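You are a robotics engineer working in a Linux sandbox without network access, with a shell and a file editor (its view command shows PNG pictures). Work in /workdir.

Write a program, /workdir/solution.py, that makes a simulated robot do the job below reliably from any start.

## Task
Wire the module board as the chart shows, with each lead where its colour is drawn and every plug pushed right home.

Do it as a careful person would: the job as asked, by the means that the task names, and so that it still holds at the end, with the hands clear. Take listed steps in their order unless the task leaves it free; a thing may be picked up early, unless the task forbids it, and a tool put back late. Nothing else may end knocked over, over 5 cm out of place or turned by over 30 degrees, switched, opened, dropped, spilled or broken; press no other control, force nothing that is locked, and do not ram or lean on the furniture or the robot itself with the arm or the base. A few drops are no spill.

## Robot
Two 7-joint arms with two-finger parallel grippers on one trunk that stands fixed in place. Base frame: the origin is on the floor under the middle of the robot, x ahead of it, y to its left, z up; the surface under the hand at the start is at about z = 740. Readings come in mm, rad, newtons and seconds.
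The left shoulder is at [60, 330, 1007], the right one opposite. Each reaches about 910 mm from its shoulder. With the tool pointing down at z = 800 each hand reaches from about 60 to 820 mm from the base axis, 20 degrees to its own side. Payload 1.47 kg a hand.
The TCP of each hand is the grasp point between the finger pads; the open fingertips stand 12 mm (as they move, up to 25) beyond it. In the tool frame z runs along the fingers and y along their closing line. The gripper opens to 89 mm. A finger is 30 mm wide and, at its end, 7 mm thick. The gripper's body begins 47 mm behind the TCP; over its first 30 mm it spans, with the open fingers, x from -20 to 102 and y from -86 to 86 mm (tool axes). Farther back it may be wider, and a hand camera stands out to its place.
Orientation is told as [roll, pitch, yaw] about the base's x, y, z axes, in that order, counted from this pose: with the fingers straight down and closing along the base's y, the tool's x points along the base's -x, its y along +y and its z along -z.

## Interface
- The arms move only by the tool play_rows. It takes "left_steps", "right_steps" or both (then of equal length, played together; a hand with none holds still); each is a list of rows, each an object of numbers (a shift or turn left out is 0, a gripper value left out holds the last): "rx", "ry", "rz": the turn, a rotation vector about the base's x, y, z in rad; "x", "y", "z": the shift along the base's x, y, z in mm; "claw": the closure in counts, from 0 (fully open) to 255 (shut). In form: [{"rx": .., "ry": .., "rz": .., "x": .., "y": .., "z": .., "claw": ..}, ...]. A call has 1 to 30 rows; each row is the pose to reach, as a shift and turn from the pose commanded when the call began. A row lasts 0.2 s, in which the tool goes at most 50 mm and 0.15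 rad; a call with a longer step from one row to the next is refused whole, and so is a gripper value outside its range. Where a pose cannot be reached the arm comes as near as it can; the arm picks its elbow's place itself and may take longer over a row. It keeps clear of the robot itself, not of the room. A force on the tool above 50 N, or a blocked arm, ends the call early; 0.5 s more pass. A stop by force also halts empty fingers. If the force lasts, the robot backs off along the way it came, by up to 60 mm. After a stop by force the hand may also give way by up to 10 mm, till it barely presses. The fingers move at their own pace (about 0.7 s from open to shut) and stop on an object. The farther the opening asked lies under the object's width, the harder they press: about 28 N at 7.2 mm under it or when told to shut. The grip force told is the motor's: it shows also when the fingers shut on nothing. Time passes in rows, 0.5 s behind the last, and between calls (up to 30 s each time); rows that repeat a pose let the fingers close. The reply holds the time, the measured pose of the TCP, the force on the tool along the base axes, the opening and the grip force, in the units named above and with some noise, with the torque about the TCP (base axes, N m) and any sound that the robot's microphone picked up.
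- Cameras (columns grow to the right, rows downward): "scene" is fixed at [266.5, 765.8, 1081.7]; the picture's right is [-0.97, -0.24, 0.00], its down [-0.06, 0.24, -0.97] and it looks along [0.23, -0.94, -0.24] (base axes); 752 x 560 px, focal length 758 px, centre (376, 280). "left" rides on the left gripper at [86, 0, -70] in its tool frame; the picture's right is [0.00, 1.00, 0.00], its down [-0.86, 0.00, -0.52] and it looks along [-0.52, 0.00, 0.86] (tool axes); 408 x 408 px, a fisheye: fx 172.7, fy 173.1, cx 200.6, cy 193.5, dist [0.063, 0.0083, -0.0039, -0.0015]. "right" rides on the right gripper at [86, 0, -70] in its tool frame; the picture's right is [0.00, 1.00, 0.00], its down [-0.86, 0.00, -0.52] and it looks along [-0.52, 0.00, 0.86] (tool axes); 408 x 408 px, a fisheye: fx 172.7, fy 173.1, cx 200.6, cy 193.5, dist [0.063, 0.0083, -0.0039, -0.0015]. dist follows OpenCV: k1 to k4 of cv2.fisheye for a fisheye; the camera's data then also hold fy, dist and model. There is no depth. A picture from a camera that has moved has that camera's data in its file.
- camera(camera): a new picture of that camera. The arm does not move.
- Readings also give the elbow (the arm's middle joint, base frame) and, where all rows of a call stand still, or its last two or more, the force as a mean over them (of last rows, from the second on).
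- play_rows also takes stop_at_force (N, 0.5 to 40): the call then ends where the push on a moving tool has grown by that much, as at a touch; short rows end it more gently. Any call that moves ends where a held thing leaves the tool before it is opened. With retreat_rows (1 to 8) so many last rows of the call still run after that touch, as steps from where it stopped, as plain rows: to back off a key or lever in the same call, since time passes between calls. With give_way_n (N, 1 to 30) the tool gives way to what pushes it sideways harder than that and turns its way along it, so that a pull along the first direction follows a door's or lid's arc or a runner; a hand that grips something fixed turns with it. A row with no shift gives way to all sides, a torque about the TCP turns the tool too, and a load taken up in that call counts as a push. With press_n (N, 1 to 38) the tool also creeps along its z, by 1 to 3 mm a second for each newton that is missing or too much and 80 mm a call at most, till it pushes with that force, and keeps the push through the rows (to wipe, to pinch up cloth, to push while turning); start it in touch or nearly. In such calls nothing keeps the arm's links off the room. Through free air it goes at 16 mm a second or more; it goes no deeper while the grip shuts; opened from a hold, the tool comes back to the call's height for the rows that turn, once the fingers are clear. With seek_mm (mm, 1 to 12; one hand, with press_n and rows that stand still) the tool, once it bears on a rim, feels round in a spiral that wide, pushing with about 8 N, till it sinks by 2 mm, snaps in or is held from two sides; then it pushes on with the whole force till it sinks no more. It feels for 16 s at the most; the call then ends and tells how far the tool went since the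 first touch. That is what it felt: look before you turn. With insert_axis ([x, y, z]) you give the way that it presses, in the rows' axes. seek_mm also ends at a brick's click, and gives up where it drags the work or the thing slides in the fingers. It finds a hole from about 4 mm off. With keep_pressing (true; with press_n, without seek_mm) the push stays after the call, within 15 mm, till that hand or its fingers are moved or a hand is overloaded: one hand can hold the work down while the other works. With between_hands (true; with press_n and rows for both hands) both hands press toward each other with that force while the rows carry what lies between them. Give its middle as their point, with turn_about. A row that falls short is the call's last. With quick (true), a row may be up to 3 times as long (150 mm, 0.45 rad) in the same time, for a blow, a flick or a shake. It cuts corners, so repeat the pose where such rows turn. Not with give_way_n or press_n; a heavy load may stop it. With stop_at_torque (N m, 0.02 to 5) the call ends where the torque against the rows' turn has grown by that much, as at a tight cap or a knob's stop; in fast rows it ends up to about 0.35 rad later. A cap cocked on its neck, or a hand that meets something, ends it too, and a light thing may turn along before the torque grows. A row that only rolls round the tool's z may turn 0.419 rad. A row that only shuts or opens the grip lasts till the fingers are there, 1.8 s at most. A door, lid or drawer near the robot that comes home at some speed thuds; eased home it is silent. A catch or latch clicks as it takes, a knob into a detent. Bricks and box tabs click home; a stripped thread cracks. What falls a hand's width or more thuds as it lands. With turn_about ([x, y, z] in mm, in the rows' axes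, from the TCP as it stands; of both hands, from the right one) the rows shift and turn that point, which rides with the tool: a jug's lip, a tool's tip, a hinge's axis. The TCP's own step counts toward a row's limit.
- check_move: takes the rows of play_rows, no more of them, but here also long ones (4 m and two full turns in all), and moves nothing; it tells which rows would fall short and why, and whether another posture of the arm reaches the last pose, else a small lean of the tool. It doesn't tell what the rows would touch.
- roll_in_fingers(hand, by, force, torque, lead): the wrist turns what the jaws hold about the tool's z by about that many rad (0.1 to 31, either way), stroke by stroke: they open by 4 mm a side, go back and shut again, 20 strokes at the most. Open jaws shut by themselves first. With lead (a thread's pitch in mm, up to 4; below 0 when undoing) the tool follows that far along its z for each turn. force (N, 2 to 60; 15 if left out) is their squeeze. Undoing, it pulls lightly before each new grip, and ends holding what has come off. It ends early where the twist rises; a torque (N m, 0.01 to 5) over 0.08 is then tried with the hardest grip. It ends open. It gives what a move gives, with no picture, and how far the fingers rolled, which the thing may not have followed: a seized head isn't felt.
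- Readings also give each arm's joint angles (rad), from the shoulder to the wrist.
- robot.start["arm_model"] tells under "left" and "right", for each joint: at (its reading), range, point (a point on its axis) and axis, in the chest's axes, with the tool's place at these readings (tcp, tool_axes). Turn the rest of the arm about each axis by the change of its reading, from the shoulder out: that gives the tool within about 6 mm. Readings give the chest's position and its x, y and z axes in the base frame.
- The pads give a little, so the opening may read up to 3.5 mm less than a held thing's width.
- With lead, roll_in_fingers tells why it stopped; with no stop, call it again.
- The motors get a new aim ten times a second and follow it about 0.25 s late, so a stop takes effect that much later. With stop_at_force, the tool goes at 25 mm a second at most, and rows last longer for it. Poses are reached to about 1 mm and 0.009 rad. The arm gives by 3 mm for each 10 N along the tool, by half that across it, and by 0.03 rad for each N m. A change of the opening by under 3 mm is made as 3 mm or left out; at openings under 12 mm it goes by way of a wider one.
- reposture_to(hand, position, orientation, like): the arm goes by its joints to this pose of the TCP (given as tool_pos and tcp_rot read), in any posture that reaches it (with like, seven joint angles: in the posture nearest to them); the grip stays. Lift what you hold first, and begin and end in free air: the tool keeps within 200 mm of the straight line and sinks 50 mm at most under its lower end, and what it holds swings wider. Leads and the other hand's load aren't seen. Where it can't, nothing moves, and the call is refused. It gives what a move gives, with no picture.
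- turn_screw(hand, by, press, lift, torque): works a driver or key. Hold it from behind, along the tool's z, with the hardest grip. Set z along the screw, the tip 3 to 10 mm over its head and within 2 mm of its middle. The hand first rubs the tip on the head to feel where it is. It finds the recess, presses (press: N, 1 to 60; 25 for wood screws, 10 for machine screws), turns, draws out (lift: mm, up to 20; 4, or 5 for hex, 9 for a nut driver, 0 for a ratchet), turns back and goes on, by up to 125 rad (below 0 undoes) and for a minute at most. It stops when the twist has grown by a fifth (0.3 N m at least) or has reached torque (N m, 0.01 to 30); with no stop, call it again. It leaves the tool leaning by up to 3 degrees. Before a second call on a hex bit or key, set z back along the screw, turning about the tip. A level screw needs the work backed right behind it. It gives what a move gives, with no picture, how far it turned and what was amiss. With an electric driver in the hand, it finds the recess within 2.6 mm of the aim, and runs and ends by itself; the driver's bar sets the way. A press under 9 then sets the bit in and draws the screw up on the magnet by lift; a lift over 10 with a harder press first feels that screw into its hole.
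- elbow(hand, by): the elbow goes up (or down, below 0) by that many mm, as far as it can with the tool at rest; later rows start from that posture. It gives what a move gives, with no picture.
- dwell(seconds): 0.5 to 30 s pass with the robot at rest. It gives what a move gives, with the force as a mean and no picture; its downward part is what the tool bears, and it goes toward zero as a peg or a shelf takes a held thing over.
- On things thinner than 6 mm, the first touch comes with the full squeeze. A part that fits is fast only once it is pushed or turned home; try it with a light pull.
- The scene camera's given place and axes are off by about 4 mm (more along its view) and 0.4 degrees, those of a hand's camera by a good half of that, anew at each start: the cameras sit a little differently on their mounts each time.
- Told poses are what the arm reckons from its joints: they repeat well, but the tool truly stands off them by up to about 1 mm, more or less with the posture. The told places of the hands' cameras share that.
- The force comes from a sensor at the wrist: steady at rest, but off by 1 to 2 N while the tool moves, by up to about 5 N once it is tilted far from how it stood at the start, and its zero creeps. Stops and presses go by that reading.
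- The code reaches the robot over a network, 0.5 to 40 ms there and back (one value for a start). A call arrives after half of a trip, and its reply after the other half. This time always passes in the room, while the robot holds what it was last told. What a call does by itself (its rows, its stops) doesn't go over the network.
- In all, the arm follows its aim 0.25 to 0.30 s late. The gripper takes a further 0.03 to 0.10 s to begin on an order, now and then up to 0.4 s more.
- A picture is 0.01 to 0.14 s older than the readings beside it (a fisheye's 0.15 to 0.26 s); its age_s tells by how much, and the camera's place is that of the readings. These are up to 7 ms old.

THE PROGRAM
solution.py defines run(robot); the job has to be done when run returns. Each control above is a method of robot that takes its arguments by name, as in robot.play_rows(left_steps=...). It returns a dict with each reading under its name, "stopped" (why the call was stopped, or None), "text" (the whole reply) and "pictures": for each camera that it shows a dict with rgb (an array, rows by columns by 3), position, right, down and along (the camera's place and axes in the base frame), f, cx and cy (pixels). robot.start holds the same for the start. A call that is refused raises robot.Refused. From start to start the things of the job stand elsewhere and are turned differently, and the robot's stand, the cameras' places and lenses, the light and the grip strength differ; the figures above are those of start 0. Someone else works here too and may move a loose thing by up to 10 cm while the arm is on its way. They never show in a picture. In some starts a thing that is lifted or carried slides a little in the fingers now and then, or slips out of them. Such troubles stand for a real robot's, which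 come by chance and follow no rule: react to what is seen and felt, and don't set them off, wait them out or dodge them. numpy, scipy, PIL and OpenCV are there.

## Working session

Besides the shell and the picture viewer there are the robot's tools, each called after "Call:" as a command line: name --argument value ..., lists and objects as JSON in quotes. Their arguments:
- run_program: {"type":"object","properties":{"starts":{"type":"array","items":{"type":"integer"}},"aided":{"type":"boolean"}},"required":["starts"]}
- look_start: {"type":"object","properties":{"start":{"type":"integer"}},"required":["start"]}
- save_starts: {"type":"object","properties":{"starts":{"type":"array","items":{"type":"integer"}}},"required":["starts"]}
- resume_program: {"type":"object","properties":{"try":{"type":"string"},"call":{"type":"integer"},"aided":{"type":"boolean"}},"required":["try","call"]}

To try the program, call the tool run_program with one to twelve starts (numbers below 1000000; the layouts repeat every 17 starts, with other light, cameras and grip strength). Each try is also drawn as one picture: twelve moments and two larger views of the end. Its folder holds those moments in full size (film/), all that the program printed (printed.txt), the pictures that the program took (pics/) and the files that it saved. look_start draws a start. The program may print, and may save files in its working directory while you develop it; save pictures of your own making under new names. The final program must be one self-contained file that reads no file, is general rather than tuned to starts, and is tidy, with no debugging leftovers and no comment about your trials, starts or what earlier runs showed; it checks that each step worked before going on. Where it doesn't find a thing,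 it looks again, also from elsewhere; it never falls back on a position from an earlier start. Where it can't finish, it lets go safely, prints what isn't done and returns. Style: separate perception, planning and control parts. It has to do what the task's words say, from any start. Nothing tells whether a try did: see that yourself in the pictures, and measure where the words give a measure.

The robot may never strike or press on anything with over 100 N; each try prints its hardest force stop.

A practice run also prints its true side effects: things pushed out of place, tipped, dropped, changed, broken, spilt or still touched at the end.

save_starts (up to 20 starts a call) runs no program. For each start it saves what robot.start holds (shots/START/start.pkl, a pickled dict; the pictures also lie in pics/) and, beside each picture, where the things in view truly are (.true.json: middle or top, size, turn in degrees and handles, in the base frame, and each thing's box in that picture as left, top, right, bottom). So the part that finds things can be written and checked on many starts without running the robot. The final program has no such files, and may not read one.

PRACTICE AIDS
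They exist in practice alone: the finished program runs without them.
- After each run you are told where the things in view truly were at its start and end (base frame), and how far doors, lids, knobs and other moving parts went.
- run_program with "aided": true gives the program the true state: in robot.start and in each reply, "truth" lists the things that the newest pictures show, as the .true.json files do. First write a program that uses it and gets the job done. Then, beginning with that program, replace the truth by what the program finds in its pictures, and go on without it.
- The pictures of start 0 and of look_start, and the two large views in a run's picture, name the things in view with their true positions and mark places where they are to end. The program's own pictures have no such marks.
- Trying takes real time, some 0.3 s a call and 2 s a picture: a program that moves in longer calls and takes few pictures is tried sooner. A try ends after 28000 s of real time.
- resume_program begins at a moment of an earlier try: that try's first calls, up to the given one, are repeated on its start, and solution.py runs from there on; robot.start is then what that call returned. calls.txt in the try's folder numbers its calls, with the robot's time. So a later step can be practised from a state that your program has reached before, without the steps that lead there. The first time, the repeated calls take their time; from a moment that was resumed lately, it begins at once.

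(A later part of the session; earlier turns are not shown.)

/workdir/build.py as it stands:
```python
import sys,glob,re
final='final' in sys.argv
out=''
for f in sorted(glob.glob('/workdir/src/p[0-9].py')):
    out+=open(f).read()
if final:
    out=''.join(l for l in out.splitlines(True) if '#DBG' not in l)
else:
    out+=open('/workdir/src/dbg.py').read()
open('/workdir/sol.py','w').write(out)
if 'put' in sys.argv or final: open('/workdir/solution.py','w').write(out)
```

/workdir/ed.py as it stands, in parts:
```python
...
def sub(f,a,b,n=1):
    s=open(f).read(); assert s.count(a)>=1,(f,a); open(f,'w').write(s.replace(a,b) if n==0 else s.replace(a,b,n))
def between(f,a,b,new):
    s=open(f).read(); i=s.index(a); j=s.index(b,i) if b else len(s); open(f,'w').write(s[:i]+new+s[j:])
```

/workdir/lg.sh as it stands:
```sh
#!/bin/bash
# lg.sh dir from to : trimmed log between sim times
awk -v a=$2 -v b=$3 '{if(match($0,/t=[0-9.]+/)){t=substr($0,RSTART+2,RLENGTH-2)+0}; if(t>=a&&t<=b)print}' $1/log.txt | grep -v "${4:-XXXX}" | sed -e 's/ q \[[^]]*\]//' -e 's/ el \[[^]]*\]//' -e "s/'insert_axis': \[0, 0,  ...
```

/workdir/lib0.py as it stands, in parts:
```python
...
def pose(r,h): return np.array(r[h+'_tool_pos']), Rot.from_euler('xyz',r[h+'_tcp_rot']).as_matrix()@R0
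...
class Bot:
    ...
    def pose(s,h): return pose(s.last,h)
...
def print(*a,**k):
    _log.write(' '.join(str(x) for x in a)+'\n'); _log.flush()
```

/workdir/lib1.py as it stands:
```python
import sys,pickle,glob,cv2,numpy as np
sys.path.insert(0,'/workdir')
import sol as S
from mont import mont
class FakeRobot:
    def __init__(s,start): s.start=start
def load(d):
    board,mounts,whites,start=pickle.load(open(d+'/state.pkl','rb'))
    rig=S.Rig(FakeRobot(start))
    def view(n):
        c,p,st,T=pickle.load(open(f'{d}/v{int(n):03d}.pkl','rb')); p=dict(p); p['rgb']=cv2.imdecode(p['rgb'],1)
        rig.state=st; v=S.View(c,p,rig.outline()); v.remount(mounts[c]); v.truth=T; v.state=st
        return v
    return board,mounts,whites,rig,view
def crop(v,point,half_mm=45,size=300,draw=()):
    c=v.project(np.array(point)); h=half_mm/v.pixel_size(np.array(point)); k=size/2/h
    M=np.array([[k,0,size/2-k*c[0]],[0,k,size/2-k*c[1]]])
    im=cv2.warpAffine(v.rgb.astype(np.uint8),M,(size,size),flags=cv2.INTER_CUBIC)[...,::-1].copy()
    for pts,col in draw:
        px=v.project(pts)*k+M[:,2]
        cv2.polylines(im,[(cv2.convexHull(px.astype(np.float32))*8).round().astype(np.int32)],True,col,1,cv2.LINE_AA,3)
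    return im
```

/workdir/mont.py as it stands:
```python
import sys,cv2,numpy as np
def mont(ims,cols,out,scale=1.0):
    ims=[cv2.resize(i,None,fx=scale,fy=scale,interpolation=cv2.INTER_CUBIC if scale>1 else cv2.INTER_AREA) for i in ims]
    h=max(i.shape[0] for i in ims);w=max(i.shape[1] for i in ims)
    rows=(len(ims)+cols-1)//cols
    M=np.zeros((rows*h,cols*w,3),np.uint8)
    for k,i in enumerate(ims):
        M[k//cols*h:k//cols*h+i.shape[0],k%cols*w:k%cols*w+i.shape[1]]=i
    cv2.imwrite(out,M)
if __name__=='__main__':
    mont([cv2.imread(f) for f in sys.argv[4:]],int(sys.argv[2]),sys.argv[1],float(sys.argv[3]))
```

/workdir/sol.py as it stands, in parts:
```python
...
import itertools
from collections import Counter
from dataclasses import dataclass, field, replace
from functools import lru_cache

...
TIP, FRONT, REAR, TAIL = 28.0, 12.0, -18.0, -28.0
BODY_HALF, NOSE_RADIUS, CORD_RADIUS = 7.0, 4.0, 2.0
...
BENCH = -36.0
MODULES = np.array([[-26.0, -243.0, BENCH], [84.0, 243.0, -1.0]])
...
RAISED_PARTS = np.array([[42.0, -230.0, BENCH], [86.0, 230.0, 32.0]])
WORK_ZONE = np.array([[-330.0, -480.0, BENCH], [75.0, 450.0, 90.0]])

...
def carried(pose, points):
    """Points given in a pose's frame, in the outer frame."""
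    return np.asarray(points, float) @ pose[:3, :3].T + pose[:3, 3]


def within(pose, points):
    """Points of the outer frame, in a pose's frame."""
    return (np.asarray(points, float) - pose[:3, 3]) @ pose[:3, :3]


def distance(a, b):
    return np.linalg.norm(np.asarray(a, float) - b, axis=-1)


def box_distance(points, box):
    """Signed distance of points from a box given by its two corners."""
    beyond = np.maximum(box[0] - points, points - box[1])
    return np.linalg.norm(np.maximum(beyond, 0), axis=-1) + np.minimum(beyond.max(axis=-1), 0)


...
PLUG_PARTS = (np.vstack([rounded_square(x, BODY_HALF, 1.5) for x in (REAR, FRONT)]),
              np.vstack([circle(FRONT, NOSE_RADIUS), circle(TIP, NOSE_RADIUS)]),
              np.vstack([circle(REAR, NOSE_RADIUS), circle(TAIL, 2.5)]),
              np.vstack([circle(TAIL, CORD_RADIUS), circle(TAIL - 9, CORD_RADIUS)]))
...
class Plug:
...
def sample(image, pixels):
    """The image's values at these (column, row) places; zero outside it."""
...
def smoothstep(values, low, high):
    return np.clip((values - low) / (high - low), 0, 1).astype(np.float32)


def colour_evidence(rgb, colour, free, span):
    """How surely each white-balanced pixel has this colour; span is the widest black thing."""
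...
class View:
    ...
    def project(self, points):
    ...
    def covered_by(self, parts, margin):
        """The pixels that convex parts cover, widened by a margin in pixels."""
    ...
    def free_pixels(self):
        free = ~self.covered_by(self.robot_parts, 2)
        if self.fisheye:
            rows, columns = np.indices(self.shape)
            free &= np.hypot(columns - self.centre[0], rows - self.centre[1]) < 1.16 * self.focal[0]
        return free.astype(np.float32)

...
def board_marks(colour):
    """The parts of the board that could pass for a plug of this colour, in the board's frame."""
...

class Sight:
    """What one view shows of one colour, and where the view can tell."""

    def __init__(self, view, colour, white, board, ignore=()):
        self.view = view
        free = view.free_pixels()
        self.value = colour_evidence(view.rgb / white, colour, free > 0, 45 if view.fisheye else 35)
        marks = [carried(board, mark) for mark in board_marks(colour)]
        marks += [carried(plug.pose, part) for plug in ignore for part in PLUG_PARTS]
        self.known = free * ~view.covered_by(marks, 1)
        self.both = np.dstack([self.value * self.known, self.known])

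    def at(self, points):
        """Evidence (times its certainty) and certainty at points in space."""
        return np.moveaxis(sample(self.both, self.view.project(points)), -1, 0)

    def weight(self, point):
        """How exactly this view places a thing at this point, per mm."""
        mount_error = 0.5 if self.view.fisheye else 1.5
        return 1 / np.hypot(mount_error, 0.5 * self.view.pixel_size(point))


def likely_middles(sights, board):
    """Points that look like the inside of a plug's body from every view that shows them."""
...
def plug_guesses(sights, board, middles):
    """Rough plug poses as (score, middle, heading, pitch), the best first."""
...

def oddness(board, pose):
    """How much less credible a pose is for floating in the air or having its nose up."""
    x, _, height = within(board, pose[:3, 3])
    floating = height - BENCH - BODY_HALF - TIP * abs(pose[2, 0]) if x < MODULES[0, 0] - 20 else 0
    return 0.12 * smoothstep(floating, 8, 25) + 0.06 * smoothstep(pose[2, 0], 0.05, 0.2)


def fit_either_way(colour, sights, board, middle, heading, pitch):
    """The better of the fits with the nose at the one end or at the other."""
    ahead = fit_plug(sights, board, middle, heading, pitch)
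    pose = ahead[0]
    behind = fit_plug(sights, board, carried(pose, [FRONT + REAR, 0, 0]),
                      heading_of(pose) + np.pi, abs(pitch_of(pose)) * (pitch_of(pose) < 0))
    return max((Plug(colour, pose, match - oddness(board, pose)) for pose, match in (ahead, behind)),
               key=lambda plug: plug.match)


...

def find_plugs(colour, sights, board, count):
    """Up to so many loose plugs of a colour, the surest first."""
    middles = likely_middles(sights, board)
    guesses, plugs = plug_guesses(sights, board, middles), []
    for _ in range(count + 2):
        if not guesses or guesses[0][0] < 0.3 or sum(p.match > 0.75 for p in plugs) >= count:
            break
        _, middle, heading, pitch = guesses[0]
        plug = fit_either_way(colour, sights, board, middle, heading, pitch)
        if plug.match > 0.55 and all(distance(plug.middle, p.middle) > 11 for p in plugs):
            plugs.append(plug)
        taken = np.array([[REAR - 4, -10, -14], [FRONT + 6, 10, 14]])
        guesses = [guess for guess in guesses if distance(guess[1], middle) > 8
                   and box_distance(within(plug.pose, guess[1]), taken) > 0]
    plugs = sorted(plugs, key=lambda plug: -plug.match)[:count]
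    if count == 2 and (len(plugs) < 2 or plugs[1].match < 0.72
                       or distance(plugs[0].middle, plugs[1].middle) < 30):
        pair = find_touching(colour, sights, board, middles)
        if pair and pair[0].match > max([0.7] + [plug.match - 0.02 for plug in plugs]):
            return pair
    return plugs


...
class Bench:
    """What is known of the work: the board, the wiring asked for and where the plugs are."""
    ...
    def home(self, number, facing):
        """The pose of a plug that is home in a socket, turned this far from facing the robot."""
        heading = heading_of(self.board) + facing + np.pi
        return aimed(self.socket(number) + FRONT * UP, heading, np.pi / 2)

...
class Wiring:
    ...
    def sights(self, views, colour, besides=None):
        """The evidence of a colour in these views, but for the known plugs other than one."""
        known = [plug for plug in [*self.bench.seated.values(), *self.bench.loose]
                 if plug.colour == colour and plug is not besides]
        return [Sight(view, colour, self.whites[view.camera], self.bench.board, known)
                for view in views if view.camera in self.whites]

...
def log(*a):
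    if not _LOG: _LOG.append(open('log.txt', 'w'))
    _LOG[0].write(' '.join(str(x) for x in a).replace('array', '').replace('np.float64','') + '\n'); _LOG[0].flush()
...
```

View /workdir/v/m.png

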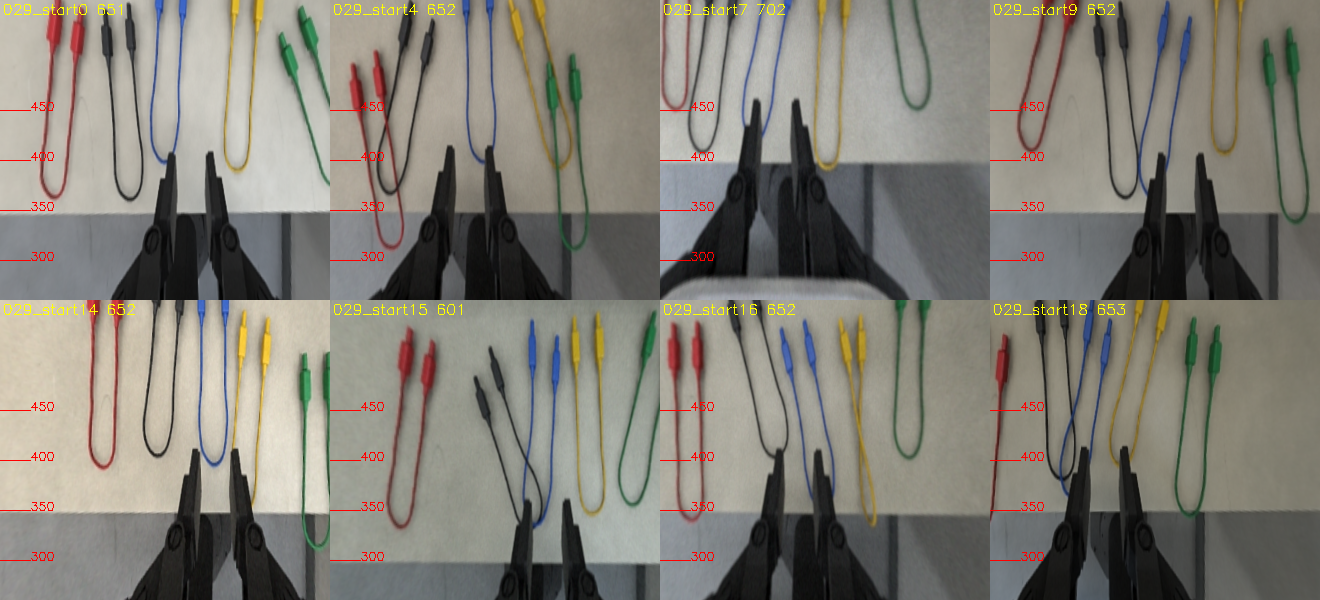

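```bash
cd /workdir && grep -n -i -B6 -A6 "thud" runs/029_start15/log.txt | sed -e 's/ q \[[^]]*\]//' -e 's/ el \[[^]]*\]//; s/  */ /g' | cut -c1-170; grep -n -B12 -A8 "NO WAY right \[ 400" runs/029_start15/log.txt | sed -e 's/ el \[[^]]*\]//; s/  */ /g; s/F \[[^]]*\]//' | cut -c1-150
```

```text
229- t=283.4 l swing [459.3 125.7 900.2] F [-0.9 1.9 -0.6] gap 14.1 dq0.03 
230- t=284.7 l swing [451. 120. 986.4] F [-0.5 1.5 -1.4] gap 14.1 dq0.01 
231- t=286.2 l swing [ 446. 118.3 1072.8] F [-0.3 1. -2. ] gap 14.1 dq0.04 
232- t=287.7 l swing [ 418.7 76.4 1074.4] F [ 0.2 0.3 -1.4] gap 14.1 dq0.09 
233- t=289.3 l swing [ 386.9 39.1 1074.8] F [-0.2 -0.2 -0.4] gap 14.1 dq0.13 
234- t=290.2 l swing [ 387.5 38.8 1025.5] F [-0.8 0. -0.6] gap 14.1 dq0.05 
235: t=291.4 l swing [431.4 62.8 971. ] F [-1. 1.1 -1. ] gap 14.1 dq0.10 heard: thud
236- t=293.0 l swing [476.5 87.2 913.8] F [-0.6 2.6 -1.3] gap 14.1 dq0.13 
237- t=294.6 l swing [523.4 112. 854.4] F [-0.6 4.4 -0.8] gap 14.1 dq0.01 
238- t=295.5 l swing [578.3 112. 836.3] F [-0.4 4.4 -0.9] gap 14.1 dq0.01 
239- PIC 33 left
240- HOLD2 gap 14.1 est [-0. 0. 0.] [-0. 0.] m0.00 true [-0.3 -1.7 -0.8] tilt 0
241- t=299.0 l rows4 [578.3 112.1 821.8] F [-0.6 4.1 -0.6] gap 14.1 {'stop_at_force': 6} 
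1054- t=1298.0 r swing [ 515.9 -191.4 1099.5]  gap 30.1 q [ 0.71 -0.1 0.1 2.24 1.74 -0.88 -1.1 ] dq0.00 
1055- t=1299.6 r swing [ 468.3 -273.5 1037.8]  gap 30.1 q [ 0.36 -0.53 0.22 2.78 1.43 -0.41 -1.03] dq0.03 
1056- t=1301.0 r swing [ 526.6 -311.2 960.8]  gap 30.1 q [ 0.31 -0.02 0.1 2.77 0.84 -0.78 -0.52] dq0.04 
1057- t=1302.4 r swing [ 528.5 -274. 837.7]  gap 30.1 q [ 0.17 0.47 0.08 2.77 0.25 -1.15 -0.01] dq0.02 
1058- t=1303.4 r rows2 [ 528.4 -273.9 837.6]  gap 25.9 q [ 0.17 0.47 0.08 2.77 0.25 -1.15 -0.01] 
1059- t=1306.4 r rows3 [ 589. -273.5 840.4]  gap 25.9 q [ 0.14 0.52 0.06 2.58 0.21 -1.01 -0.04] {'stop_at_force': 6} 
1060- t=1307.5 r rows2 [ 589. -273.4 840.4]  gap 9.6 q [ 0.14 0.52 0.06 2.58 0.21 -1.01 -0.04] 
1061- t=1310.4 r rows16 [ 588.5 -273.2 831.5]  gap 9.9 q [ 0.15 0.56 0.06 2.57 0.23 -1.04 -0.04] {'stop_at_force': 4.0} stopped in row 12 (right hand)
1062- TAMPED 0.3 9.9
1063- t=1311.8 r rows2 [ 588.5 -273.1 831.6]  gap 30.1 q [ 0.15 0.55 0.06 2.57 0.23 -1.02 -0.04] 
1064- t=1315.9 r rows4 [ 518.3 -272.7 887. ]  gap 30.1 q [ 0.19 0.23 0.09 2.85 0.31 -1. -0.04] {'stop_at_force': 3.5} 
1065-REPRESSED 8 True True
1066:NO WAY right [ 400. -340. 1100.] 2
1067- t=1318.2 l swing [ 497.6 291.7 1013.2]  gap 30.4 q [ 0.36 -0.37 -0.01 2.46 -0.94 0.88 1.2 ] dq0.01 
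1068- t=1320.3 l swing [463.4 68.8 869.7]  gap 30.4 q [ 0.65 0.02 0.09 2.52 -1.89 0.62 2.43] dq0.09 
1069- t=1321.3 l swing [481.8 69.6 809.6]  gap 30.4 q [ 0.63 0.24 0.09 2.44 -2.08 0.68 2.64] dq0.09 
1070- PIC 131 left
1071- PIC 132 scene
1072-SEAT 0 red 1 0.74
1073-SEAT 1 yellow 1 0.72
1074-SEAT 2 red 1 0.75
```

```bash
cd /workdir && ./lg.sh runs/029_start16 318 380 "swing\|SURVEY" | cut -c1-150 | head -60; sed -n 1,93p src/p2.py
```

```text
 t=318.7 r rows3 [632.1 26.8 809.9] F [-1.82 -0.4 5.67] g14.1 
 t=319.8 r rows3 [632. 26.8 809.7] F [-4.59 -2.33 10.95] g14.1 
 t=321.0 r rows3 [632. 26.5 808.9] F [-3.22 -1.27 13.96] g14.1 
 t=322.1 r rows3 [631.9 26.5 804.7] F [-0.16 0.23 11.49] g14.1 heard: snap
 t=323.7 r rows5 [632. 26.4 804.8] F [-0.01 0.15 2.94] g14.1 
PRESSED True True [-1. -0.3 -1.]
 t=325.3 r rows2 [631.9 26.4 804.8] F [1.29 0.56 -0.56] g20.1 
 t=327.3 r rows2 [639.6 26.5 838.6] F [0.7 0.6 -1.8] g20.1 {'stop_at_force': 6} 
 t=328.6 r rows2 [639.1 26.5 838.5] F [0.82 -0.1 -1.35] g6.0 
 t=330.2 r rows14 [638.5 26.9 836.6] F [0.7 0. -1.] g6.3 {'stop_at_force': 4.0} STOP force
 TAMPED 5.4 6.3
 t=331.4 r rows2 [639.4 26.6 837.4] F [1.1 0.76 -1.21] g20.1 
 t=332.3 r rows1 [639. 27.6 840.] F [1.3 0.8 -1.1] g20.1 {'stop_at_force': 6} 
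 t=333.6 r rows2 [639.1 26.6 839.6] F [1.06 -0.07 -1.23] g5.7 
 t=335.3 r rows15 [638.7 26.8 836.7] F [1.3 0.4 -0.9] g6.3 {'stop_at_force': 4.0} STOP force
 TAMPED 5.5 6.3
 t=336.5 r rows2 [638.7 26.8 836.7] F [1.15 0.75 -0.97] g20.1 
 t=337.2 r rows1 [639.6 26.5 840.6] F [1.3 0.5 -1.5] g20.1 {'stop_at_force': 6} 
 t=338.6 r rows2 [638.7 26.3 840.] F [1.19 0.31 -1.19] g5.7 
 t=340.3 r rows15 [639.1 26.9 837.4] F [1.4 0.2 -0.7] g6.3 {'stop_at_force': 4.0} STOP force
 TAMPED 6.2 6.3
 t=341.5 r rows2 [639.1 26.9 837.4] F [1.22 0.65 -0.98] g26.1 
 t=343.2 r rows6 [633.6 26.9 812.1] F [1.5 1. 1.] g26.1 {'stop_at_force': 10} 
 t=345.6 r rows2 [632.7 26.6 811.7] F [0.88 0.93 0.42] g14.1 
 t=346.8 r rows3 [632.8 26.5 811.7] F [3.54 2.7 -5.14] g14.1 
 t=347.9 r rows3 [632.5 27.8 817.] F [0.8 2.91 -7.85] g14.7 STOP the held thing left the tool
NO: stuck
 t=349.1 r rows2 [632.3 27.1 815.2] F [0.85 1.32 -0.26] g21.3 
 t=350.7 r rows2 [638.9 26.4 839.8] F [1.3 0.4 -1.6] g21.3 {'stop_at_force': 6} 
 t=352.1 r rows2 [638.6 26.8 840.1] F [1.05 0.03 -1.12] g5.7 
 t=353.5 r rows15 [638.7 27.3 838.5] F [0.9 0.7 -0.9] g6.0 {'stop_at_force': 4.0} STOP force
 TAMPED 7.3 6.0
 t=354.7 r rows2 [638.7 27.2 838.5] F [1.29 1.16 -1.04] g20.1 
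 t=355.4 r rows1 [639.1 26. 840.8] F [1.2 1. -1.1] g20.1 {'stop_at_force': 6} 
 t=356.8 r rows2 [638.9 26.2 840.6] F [1.09 0.78 -1.09] g11.7 
 t=359.5 r rows16 [639.5 26.8 832.6] F [1.3 0.7 0.1] g9.3 {'stop_at_force': 4.0} STOP force
 TAMPED 1.4 9.3
 t=360.7 r rows2 [639.4 26.8 832.5] F [1.08 0.81 -0.72] g20.4 
 t=361.7 r rows1 [638.4 26.2 840.7] F [1.2 0.3 -1.5] g20.4 {'stop_at_force': 6} 
 t=363.0 r rows2 [638.3 26.3 840.8] F [1.11 0.6 -1.2] g7.2 
 t=366.7 r rows16 [641.2 26.4 831.1] F [1.5 1.1 -0.2] g8.4 {'stop_at_force': 9.0} STOP force
 TAMPED -0.1 8.4
 t=367.9 r rows2 [639.5 27. 831.2] F [1.38 0.81 -0.88] g30.0 
 t=372.0 r rows4 [570.6 27.3 886.] F [1.4 1.1 -1.1] g30.0 {'stop_at_force': 3.5} 
 PIC 33 right
 PIC 34 scene
JOB t=375 red [-147. 187. -18.] h22 p20 l lean30 d5 a-2 r0 o30 -> 2 f15 turn173 c3.0


# ======================================================================================
# Perception
# ======================================================================================

def sample(image, pixels):
    """The image's values at these (column, row) places; zero outside it."""
    flat = pixels.reshape(-1, 2).astype(np.float32)
    padded = np.resize(flat, (-(-len(flat) // 1024), 1024, 2))
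    values = cv2.remap(image, padded, None, cv2.INTER_LINEAR, borderValue=0)
    depth = image.shape[2:]
    return values.reshape(-1, *depth)[:len(flat)].reshape(pixels.shape[:-1] + depth)


def smoothstep(values, low, high):
    return np.clip((values - low) / (high - low), 0, 1).astype(np.float32)


def colour_evidence(rgb, colour, free, span):
    """How surely each white-balanced pixel has this colour; span is the widest black thing."""
    red, green, blue = cv2.split(rgb)
    value = np.maximum(np.maximum(red, green), blue) + 6
    if colour == "black":
        kernel = np.ones((span | 1, span | 1), np.uint8)
        surround = np.where(free, cv2.blur(value, (3, 3)), np.median(value[free]) if free.any() else 1)
        surround = cv2.morphologyEx(surround.astype(np.float32), cv2.MORPH_CLOSE, kernel)
        chroma = (value - 6 - np.minimum(np.minimum(red, green), blue)) / (value + 20)
        return smoothstep(value / surround, 0.68, 0.42) * smoothstep(chroma, 0.34, 0.22)
    lead, low, high = {"red": (red - np.maximum(green, blue), 0.24, 0.52),
                       "yellow": (np.minimum(red, green) - blue, 0.22, 0.48),
                       "green": (green - np.maximum(red, blue), 0.05, 0.27),
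                       "blue": (blue - np.maximum(red, green), 0.08, 0.36)}[colour]
    return smoothstep(lead / value, low, high)


class View:
    """A picture, the camera that took it, and which of its pixels the robot leaves free."""

    def __init__(self, camera, picture, robot_parts=()):
        self.camera = camera
        self.rgb = np.asarray(picture["rgb"], np.float32)
        self.shape = self.rgb.shape[:2]
        self.told = make_pose(picture["position"],
                              np.array([picture[k] for k in ("right", "down", "along")]).T)
        self.pose = self.told
        self.focal = (picture["f"], picture.get("fy", picture["f"]))
        self.centre = (picture["cx"], picture["cy"])
        self.fisheye = tuple(picture["dist"]) if picture.get("model") == "fisheye" else ()
        self.robot_parts = robot_parts

    def remount(self, error):
        """Correct the camera's told place by a shift and a turn in its own axes."""
        self.pose = self.told @ make_pose(error[:3], rotation(error[3:]))

    def project(self, points):
        local = within(self.pose, points)
        if not self.fisheye:
            return local[..., :2] / np.maximum(local[..., 2:], 1) * self.focal + self.centre
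        radius = np.hypot(local[..., 0], local[..., 1]) + 1e-9
        angle = np.minimum(np.arctan2(radius, local[..., 2]), 1.7)
        scale = angle * np.polyval(self.fisheye[::-1] + (1,), angle * angle) / radius
        return local[..., :2] * scale[..., None] * self.focal + self.centre

    def pixel_size(self, point):
        return distance(point, self.pose[:3, 3]) / self.focal[0]

    def covered_by(self, parts, margin):
        """The pixels that convex parts cover, widened by a margin in pixels."""
        mask = np.zeros(self.shape, np.uint8)
        for points in parts:
            ahead = points[within(self.pose, points)[:, 2] > 12]
            if len(ahead) > 2:
                outline = np.clip(self.project(ahead), -3000, 3000).round().astype(np.int32)
                cv2.fillConvexPoly(mask, cv2.convexHull(outline), 1)
        return cv2.dilate(mask, np.ones((2 * margin + 1,) * 2, np.uint8)) > 0

    def free_pixels(self):
        free = ~self.covered_by(self.robot_parts, 2)
        if self.fisheye:
            rows, columns = np.indices(self.shape)
            free &= np.hypot(columns - self.centre[0], rows - self.centre[1]) < 1.16 * self.focal[0]
        return free.astype(np.float32)

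    def flattened(self, plane, xs, ys):
        """The picture laid onto a grid in a pose's x-y plane, and where that grid is in view."""
        x, y = np.meshgrid(xs, ys)
        pixels = self.project(carried(plane, np.dstack([x, y, np.zeros_like(x)])))
        return sample(self.rgb, pixels), sample(self.free_pixels(), pixels) > 0.9


# ---- The board and the cameras' mounts -----------------------------------------------
```

```bash
cd /workdir && cat > t25.py <<'E'
# replay of one-view surveys: phantoms and misses
from lib1 import *
import re,time
W=('red','yellow','red','blue','yellow','green','blue','black','green','black')
tot=dict(n=0,good=0,off=0,phantom=0,sure_phantom=0,missed=0); t0=time.time()
for d in sys.argv[1:]:
    d='runs/'+d; board,mounts,whites,rig,view=load(d); b=S.Bench(board,W)
    L=[l for l in open(d+'/log.txt') if l.startswith(('  PIC','SURVEY','JOB','CLOSE','SEAT'))]
    seated={}; done=0
    for i,l in enumerate(L):
        if not l.startswith('  PIC'): continue
        n=int(l.split()[1])
        T=pickle.load(open(f'{d}/v{n:03d}.pkl','rb'))[3] or []
        for t in T:
            for k in range(10):
                if np.linalg.norm(np.array(t['centre'])-b.home(k,0)[:3,3])<4: seated[k]=S.Plug(W[k],b.home(k,0))
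        if 'scene' in l and L[i+1].startswith('SURVEY') and L[i-1].startswith('  PIC') and not L[i-2].startswith(('SURVEY',)) and done<7:
            done+=1
            vs=[view(n-1),view(n)]; T={(t['name'],tuple(np.round(np.array(t['centre'])/3))):t for v in vs for t in v.truth}.values()
            for c in S.COLOURS:
                cnt=2-sum(p.colour==c for p in seated.values())
                if not cnt: continue
                sights=[S.Sight(v,c,whites[v.camera],board,[p for p in seated.values() if p.colour==c]) for v in vs]
                P=S.find_plugs(c,sights,board,cnt); tr=[np.array(t['centre']) for t in T if t['name']==c+' plug' and t['centre'][2]<784]
                for p in P:
                    e=min([np.linalg.norm(p.middle-t) for t in tr]+[99]); k='good' if e<4 else 'off' if e<9 else 'phantom'; tot[k]+=1
                    if k=='phantom' and p.match>0.72: tot['sure_phantom']+=1; print(d[5:],n,c,S.within(board,p.middle).round(),round(p.match,2),round(e))
                tot['missed']+=sum(min([np.linalg.norm(p.middle-t) for p in P]+[99])>9 for t in tr)
            tot['n']+=1
print(tot,round((time.time()-t0)/tot['n'],1))
E
python3 build.py; (python3 t25.py 029_start15 029_start16 029_start4 029_start0 > /tmp/a1.txt &  python3 t25.py 029_start18 029_start7 029_start9 029_start14 > /tmp/a2.txt; wait); cat /tmp/a1.txt /tmp/a2.txt
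```

```text
029_start15 14 black [-328.    4.  -29.] 0.82 99
029_start15 14 black [-311.   -4.  -29.] 0.82 99
029_start15 19 blue [-116.  -26.  -11.] 0.8 21
029_start15 19 black [-315. -252.  -16.] 0.8 99
029_start15 19 black [-303.  -96.    1.] 0.76 99
029_start15 24 blue [-117.  -17.   -3.] 0.75 27
029_start15 24 black [-311.  -11.  -29.] 0.83 99
029_start15 24 black [-328.  -14.  -29.] 0.83 99
029_start15 27 blue [-117.  -17.   -3.] 0.74 27
029_start15 27 black [-323. -188.  -24.] 0.75 99
029_start15 27 black [-308.  -14.  -11.] 0.72 99
029_start15 30 blue [-118.  -17.   -3.] 0.74 27
029_start15 30 black [-311.  -11.  -29.] 0.83 99
029_start15 30 black [-327.  -14.  -29.] 0.83 99
029_start15 35 yellow [-95. -47. -18.] 0.82 14
029_start15 35 black [-310.  -54.   -1.] 0.72 99
029_start15 42 red [ 18. 144.  12.] 0.85 99
029_start16 19 green [ -94. -189.  -20.] 0.77 16
029_start16 24 green [ -94. -192.  -20.] 0.76 15
029_start16 34 red [-147.  187.  -18.] 0.78 15
029_start4 14 red [-185.  210.  -18.] 0.79 17
029_start4 36 blue [ 31. -43.  10.] 0.8 99
029_start4 43 blue [ 30. -40.   7.] 0.81 99
{'n': 28, 'good': 168, 'off': 18, 'phantom': 24, 'sure_phantom': 23, 'missed': np.int64(22)} 3.8
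029_start18 19 green [-147. -151.  -17.] 0.8 21
029_start18 24 green [-147. -155.  -17.] 0.82 18
029_start18 32 green [-153. -206.  -23.] 0.76 10
029_start9 38 red [ 27. 131.   7.] 0.86 99
029_start9 45 red [ 31. 131.   6.] 0.82 99
{'n': 28, 'good': 200, 'off': 2, 'phantom': 5, 'sure_phantom': 5, 'missed': np.int64(3)} 3.1
```

```bash
cd /workdir && cat ed.py && cat > e30.py <<'E'
from ed import *
sub(p1,'from collections import Counter\n','from collections import Counter\nfrom copy import copy\n')
sub(p1,'WORK_ZONE = np.array([[-330.0, -480.0, BENCH]','WORK_ZONE = np.array([[-305.0, -480.0, BENCH]')
between(p2,'class Sight:','    def weight(self','''class Sight:
    """What one view shows of one colour, and where the view can tell."""

    def __init__(self, view, colour, white, board):
        self.view = view
        free = view.free_pixels()
        self.value = colour_evidence(view.rgb / white, colour, free > 0, 45 if view.fisheye else 35)
        self.known = free * ~view.covered_by([carried(board, mark) for mark in board_marks(colour)], 1)

    def without(self, plugs):
        """This sight, blind to the pixels that these plugs account for."""
        sight = copy(self)
        parts = [carried(plug.pose, part) for plug in plugs for part in PLUG_PARTS]
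        sight.known = self.known * ~self.view.covered_by(parts, 1)
        return sight

    def at(self, points):
        """Evidence (times its certainty) and certainty at points in space."""
        layers = np.dstack([self.value * self.known, self.known])
        return np.moveaxis(sample(layers, self.view.project(points)), -1, 0)

''')
between(p2,'def oddness','def fit_either_way','''def oddness(board, pose):
    """How much less credible a pose is for floating, having its nose up or being at the bench's edge."""
    x, _, height = within(board, pose[:3, 3])
    floating = height - BENCH - BODY_HALF - TIP * abs(pose[2, 0]) if x < MODULES[0, 0] - 20 else 0
    return (0.12 * smoothstep(floating, 8, 25) + 0.06 * smoothstep(pose[2, 0], 0.05, 0.2)
            + 0.15 * smoothstep(x - WORK_ZONE[0, 0], 55, 15))


''')
between(p2,'def find_plugs','    if count == 2 and','''def surest_plug(colour, sights, board, middles):
    """The plug near one of these points that the sights show best, or None."""
    guesses, best = plug_guesses(sights, board, middles), None
    for _ in range(3):
        if not guesses or guesses[0][0] < 0.3 or (best is not None and best.match > 0.78):
            break
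        _, middle, heading, pitch = guesses[0]
        plug = fit_either_way(colour, sights, board, middle, heading, pitch)
        if plug.match > (0.55 if best is None else best.match):
            best = plug
        taken = np.array([[REAR - 4, -10, -14], [FRONT + 6, 10, 14]])
        guesses = [guess for guess in guesses if distance(guess[1], middle) > 8
                   and box_distance(within(plug.pose, guess[1]), taken) > 0]
    return best


def find_plugs(colour, sights, board, count):
    """The one or two loose plugs of a colour, as far as the sights show them."""
    middles = likely_middles(sights, board)
    first = surest_plug(colour, sights, board, middles)
    plugs = [first] if first else []
    if count == 2 and first:
        rest = [sight.without(plugs) for sight in sights]
        second = surest_plug(colour, rest, board, likely_middles(rest, board))
        if second and distance(second.middle, first.middle) > 11:
            plugs.append(second)
''')
sub(p5,'''        return [Sight(view, colour, self.whites[view.camera], self.bench.board, known)
''','''        return [Sight(view, colour, self.whites[view.camera], self.bench.board).without(known)
''')
E
python3 e30.py; sed -i 's/board,\[p for p in seated.values() if p.colour==c\]) for v/board).without([p for p in seated.values() if p.colour==c]) for v/; s/ and t\[.centre.\]\[2\]<784/ and not any(np.linalg.norm(q.middle-t["centre"])<4 for q in seated.values())/' t25.py; grep -n "both" src/*.py; python3 build.py; (python3 t25.py 029_start15 029_start16 029_start4 029_start0 > /tmp/a1.txt &  python3 t25.py 029_start18 029_start7 029_start9 029_start14 > /tmp/a2.txt; wait); cat /tmp/a1.txt /tmp/a2.txt
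```

```text
p1,p2,p3,p4,p5=['src/p%d.py'%i for i in range(1,6)]
def sub(f,a,b,n=1):
    s=open(f).read(); assert s.count(a)>=1,(f,a); open(f,'w').write(s.replace(a,b) if n==0 else s.replace(a,b,n))
def between(f,a,b,new):
    s=open(f).read(); i=s.index(a); j=s.index(b,i) if b else len(s); open(f,'w').write(s[:i]+new+s[j:])
src/p2.py:116:    """The board's rough pose, or None unless both ends of the socket row are certain."""
029_start15 14 blue [-117.  -18.  -26.] 0.79 9
029_start15 19 yellow [ -92. -102.  -17.] 0.84 13
029_start16 14 red [-149.  232.  -18.] 0.77 16
029_start4 14 red [-185.  210.  -18.] 0.79 17
{'n': 28, 'good': 172, 'off': 24, 'phantom': 14, 'sure_phantom': 4, 'missed': np.int64(15)} 4.6
029_start18 24 green [-147. -155.  -17.] 0.81 18
029_start7 14 green [ -91. -247.  -23.] 0.83 10
029_start14 19 green [-176. -165.  -23.] 0.85 9
{'n': 28, 'good': 202, 'off': 2, 'phantom': 3, 'sure_phantom': 3, 'missed': np.int64(3)} 3.5
```

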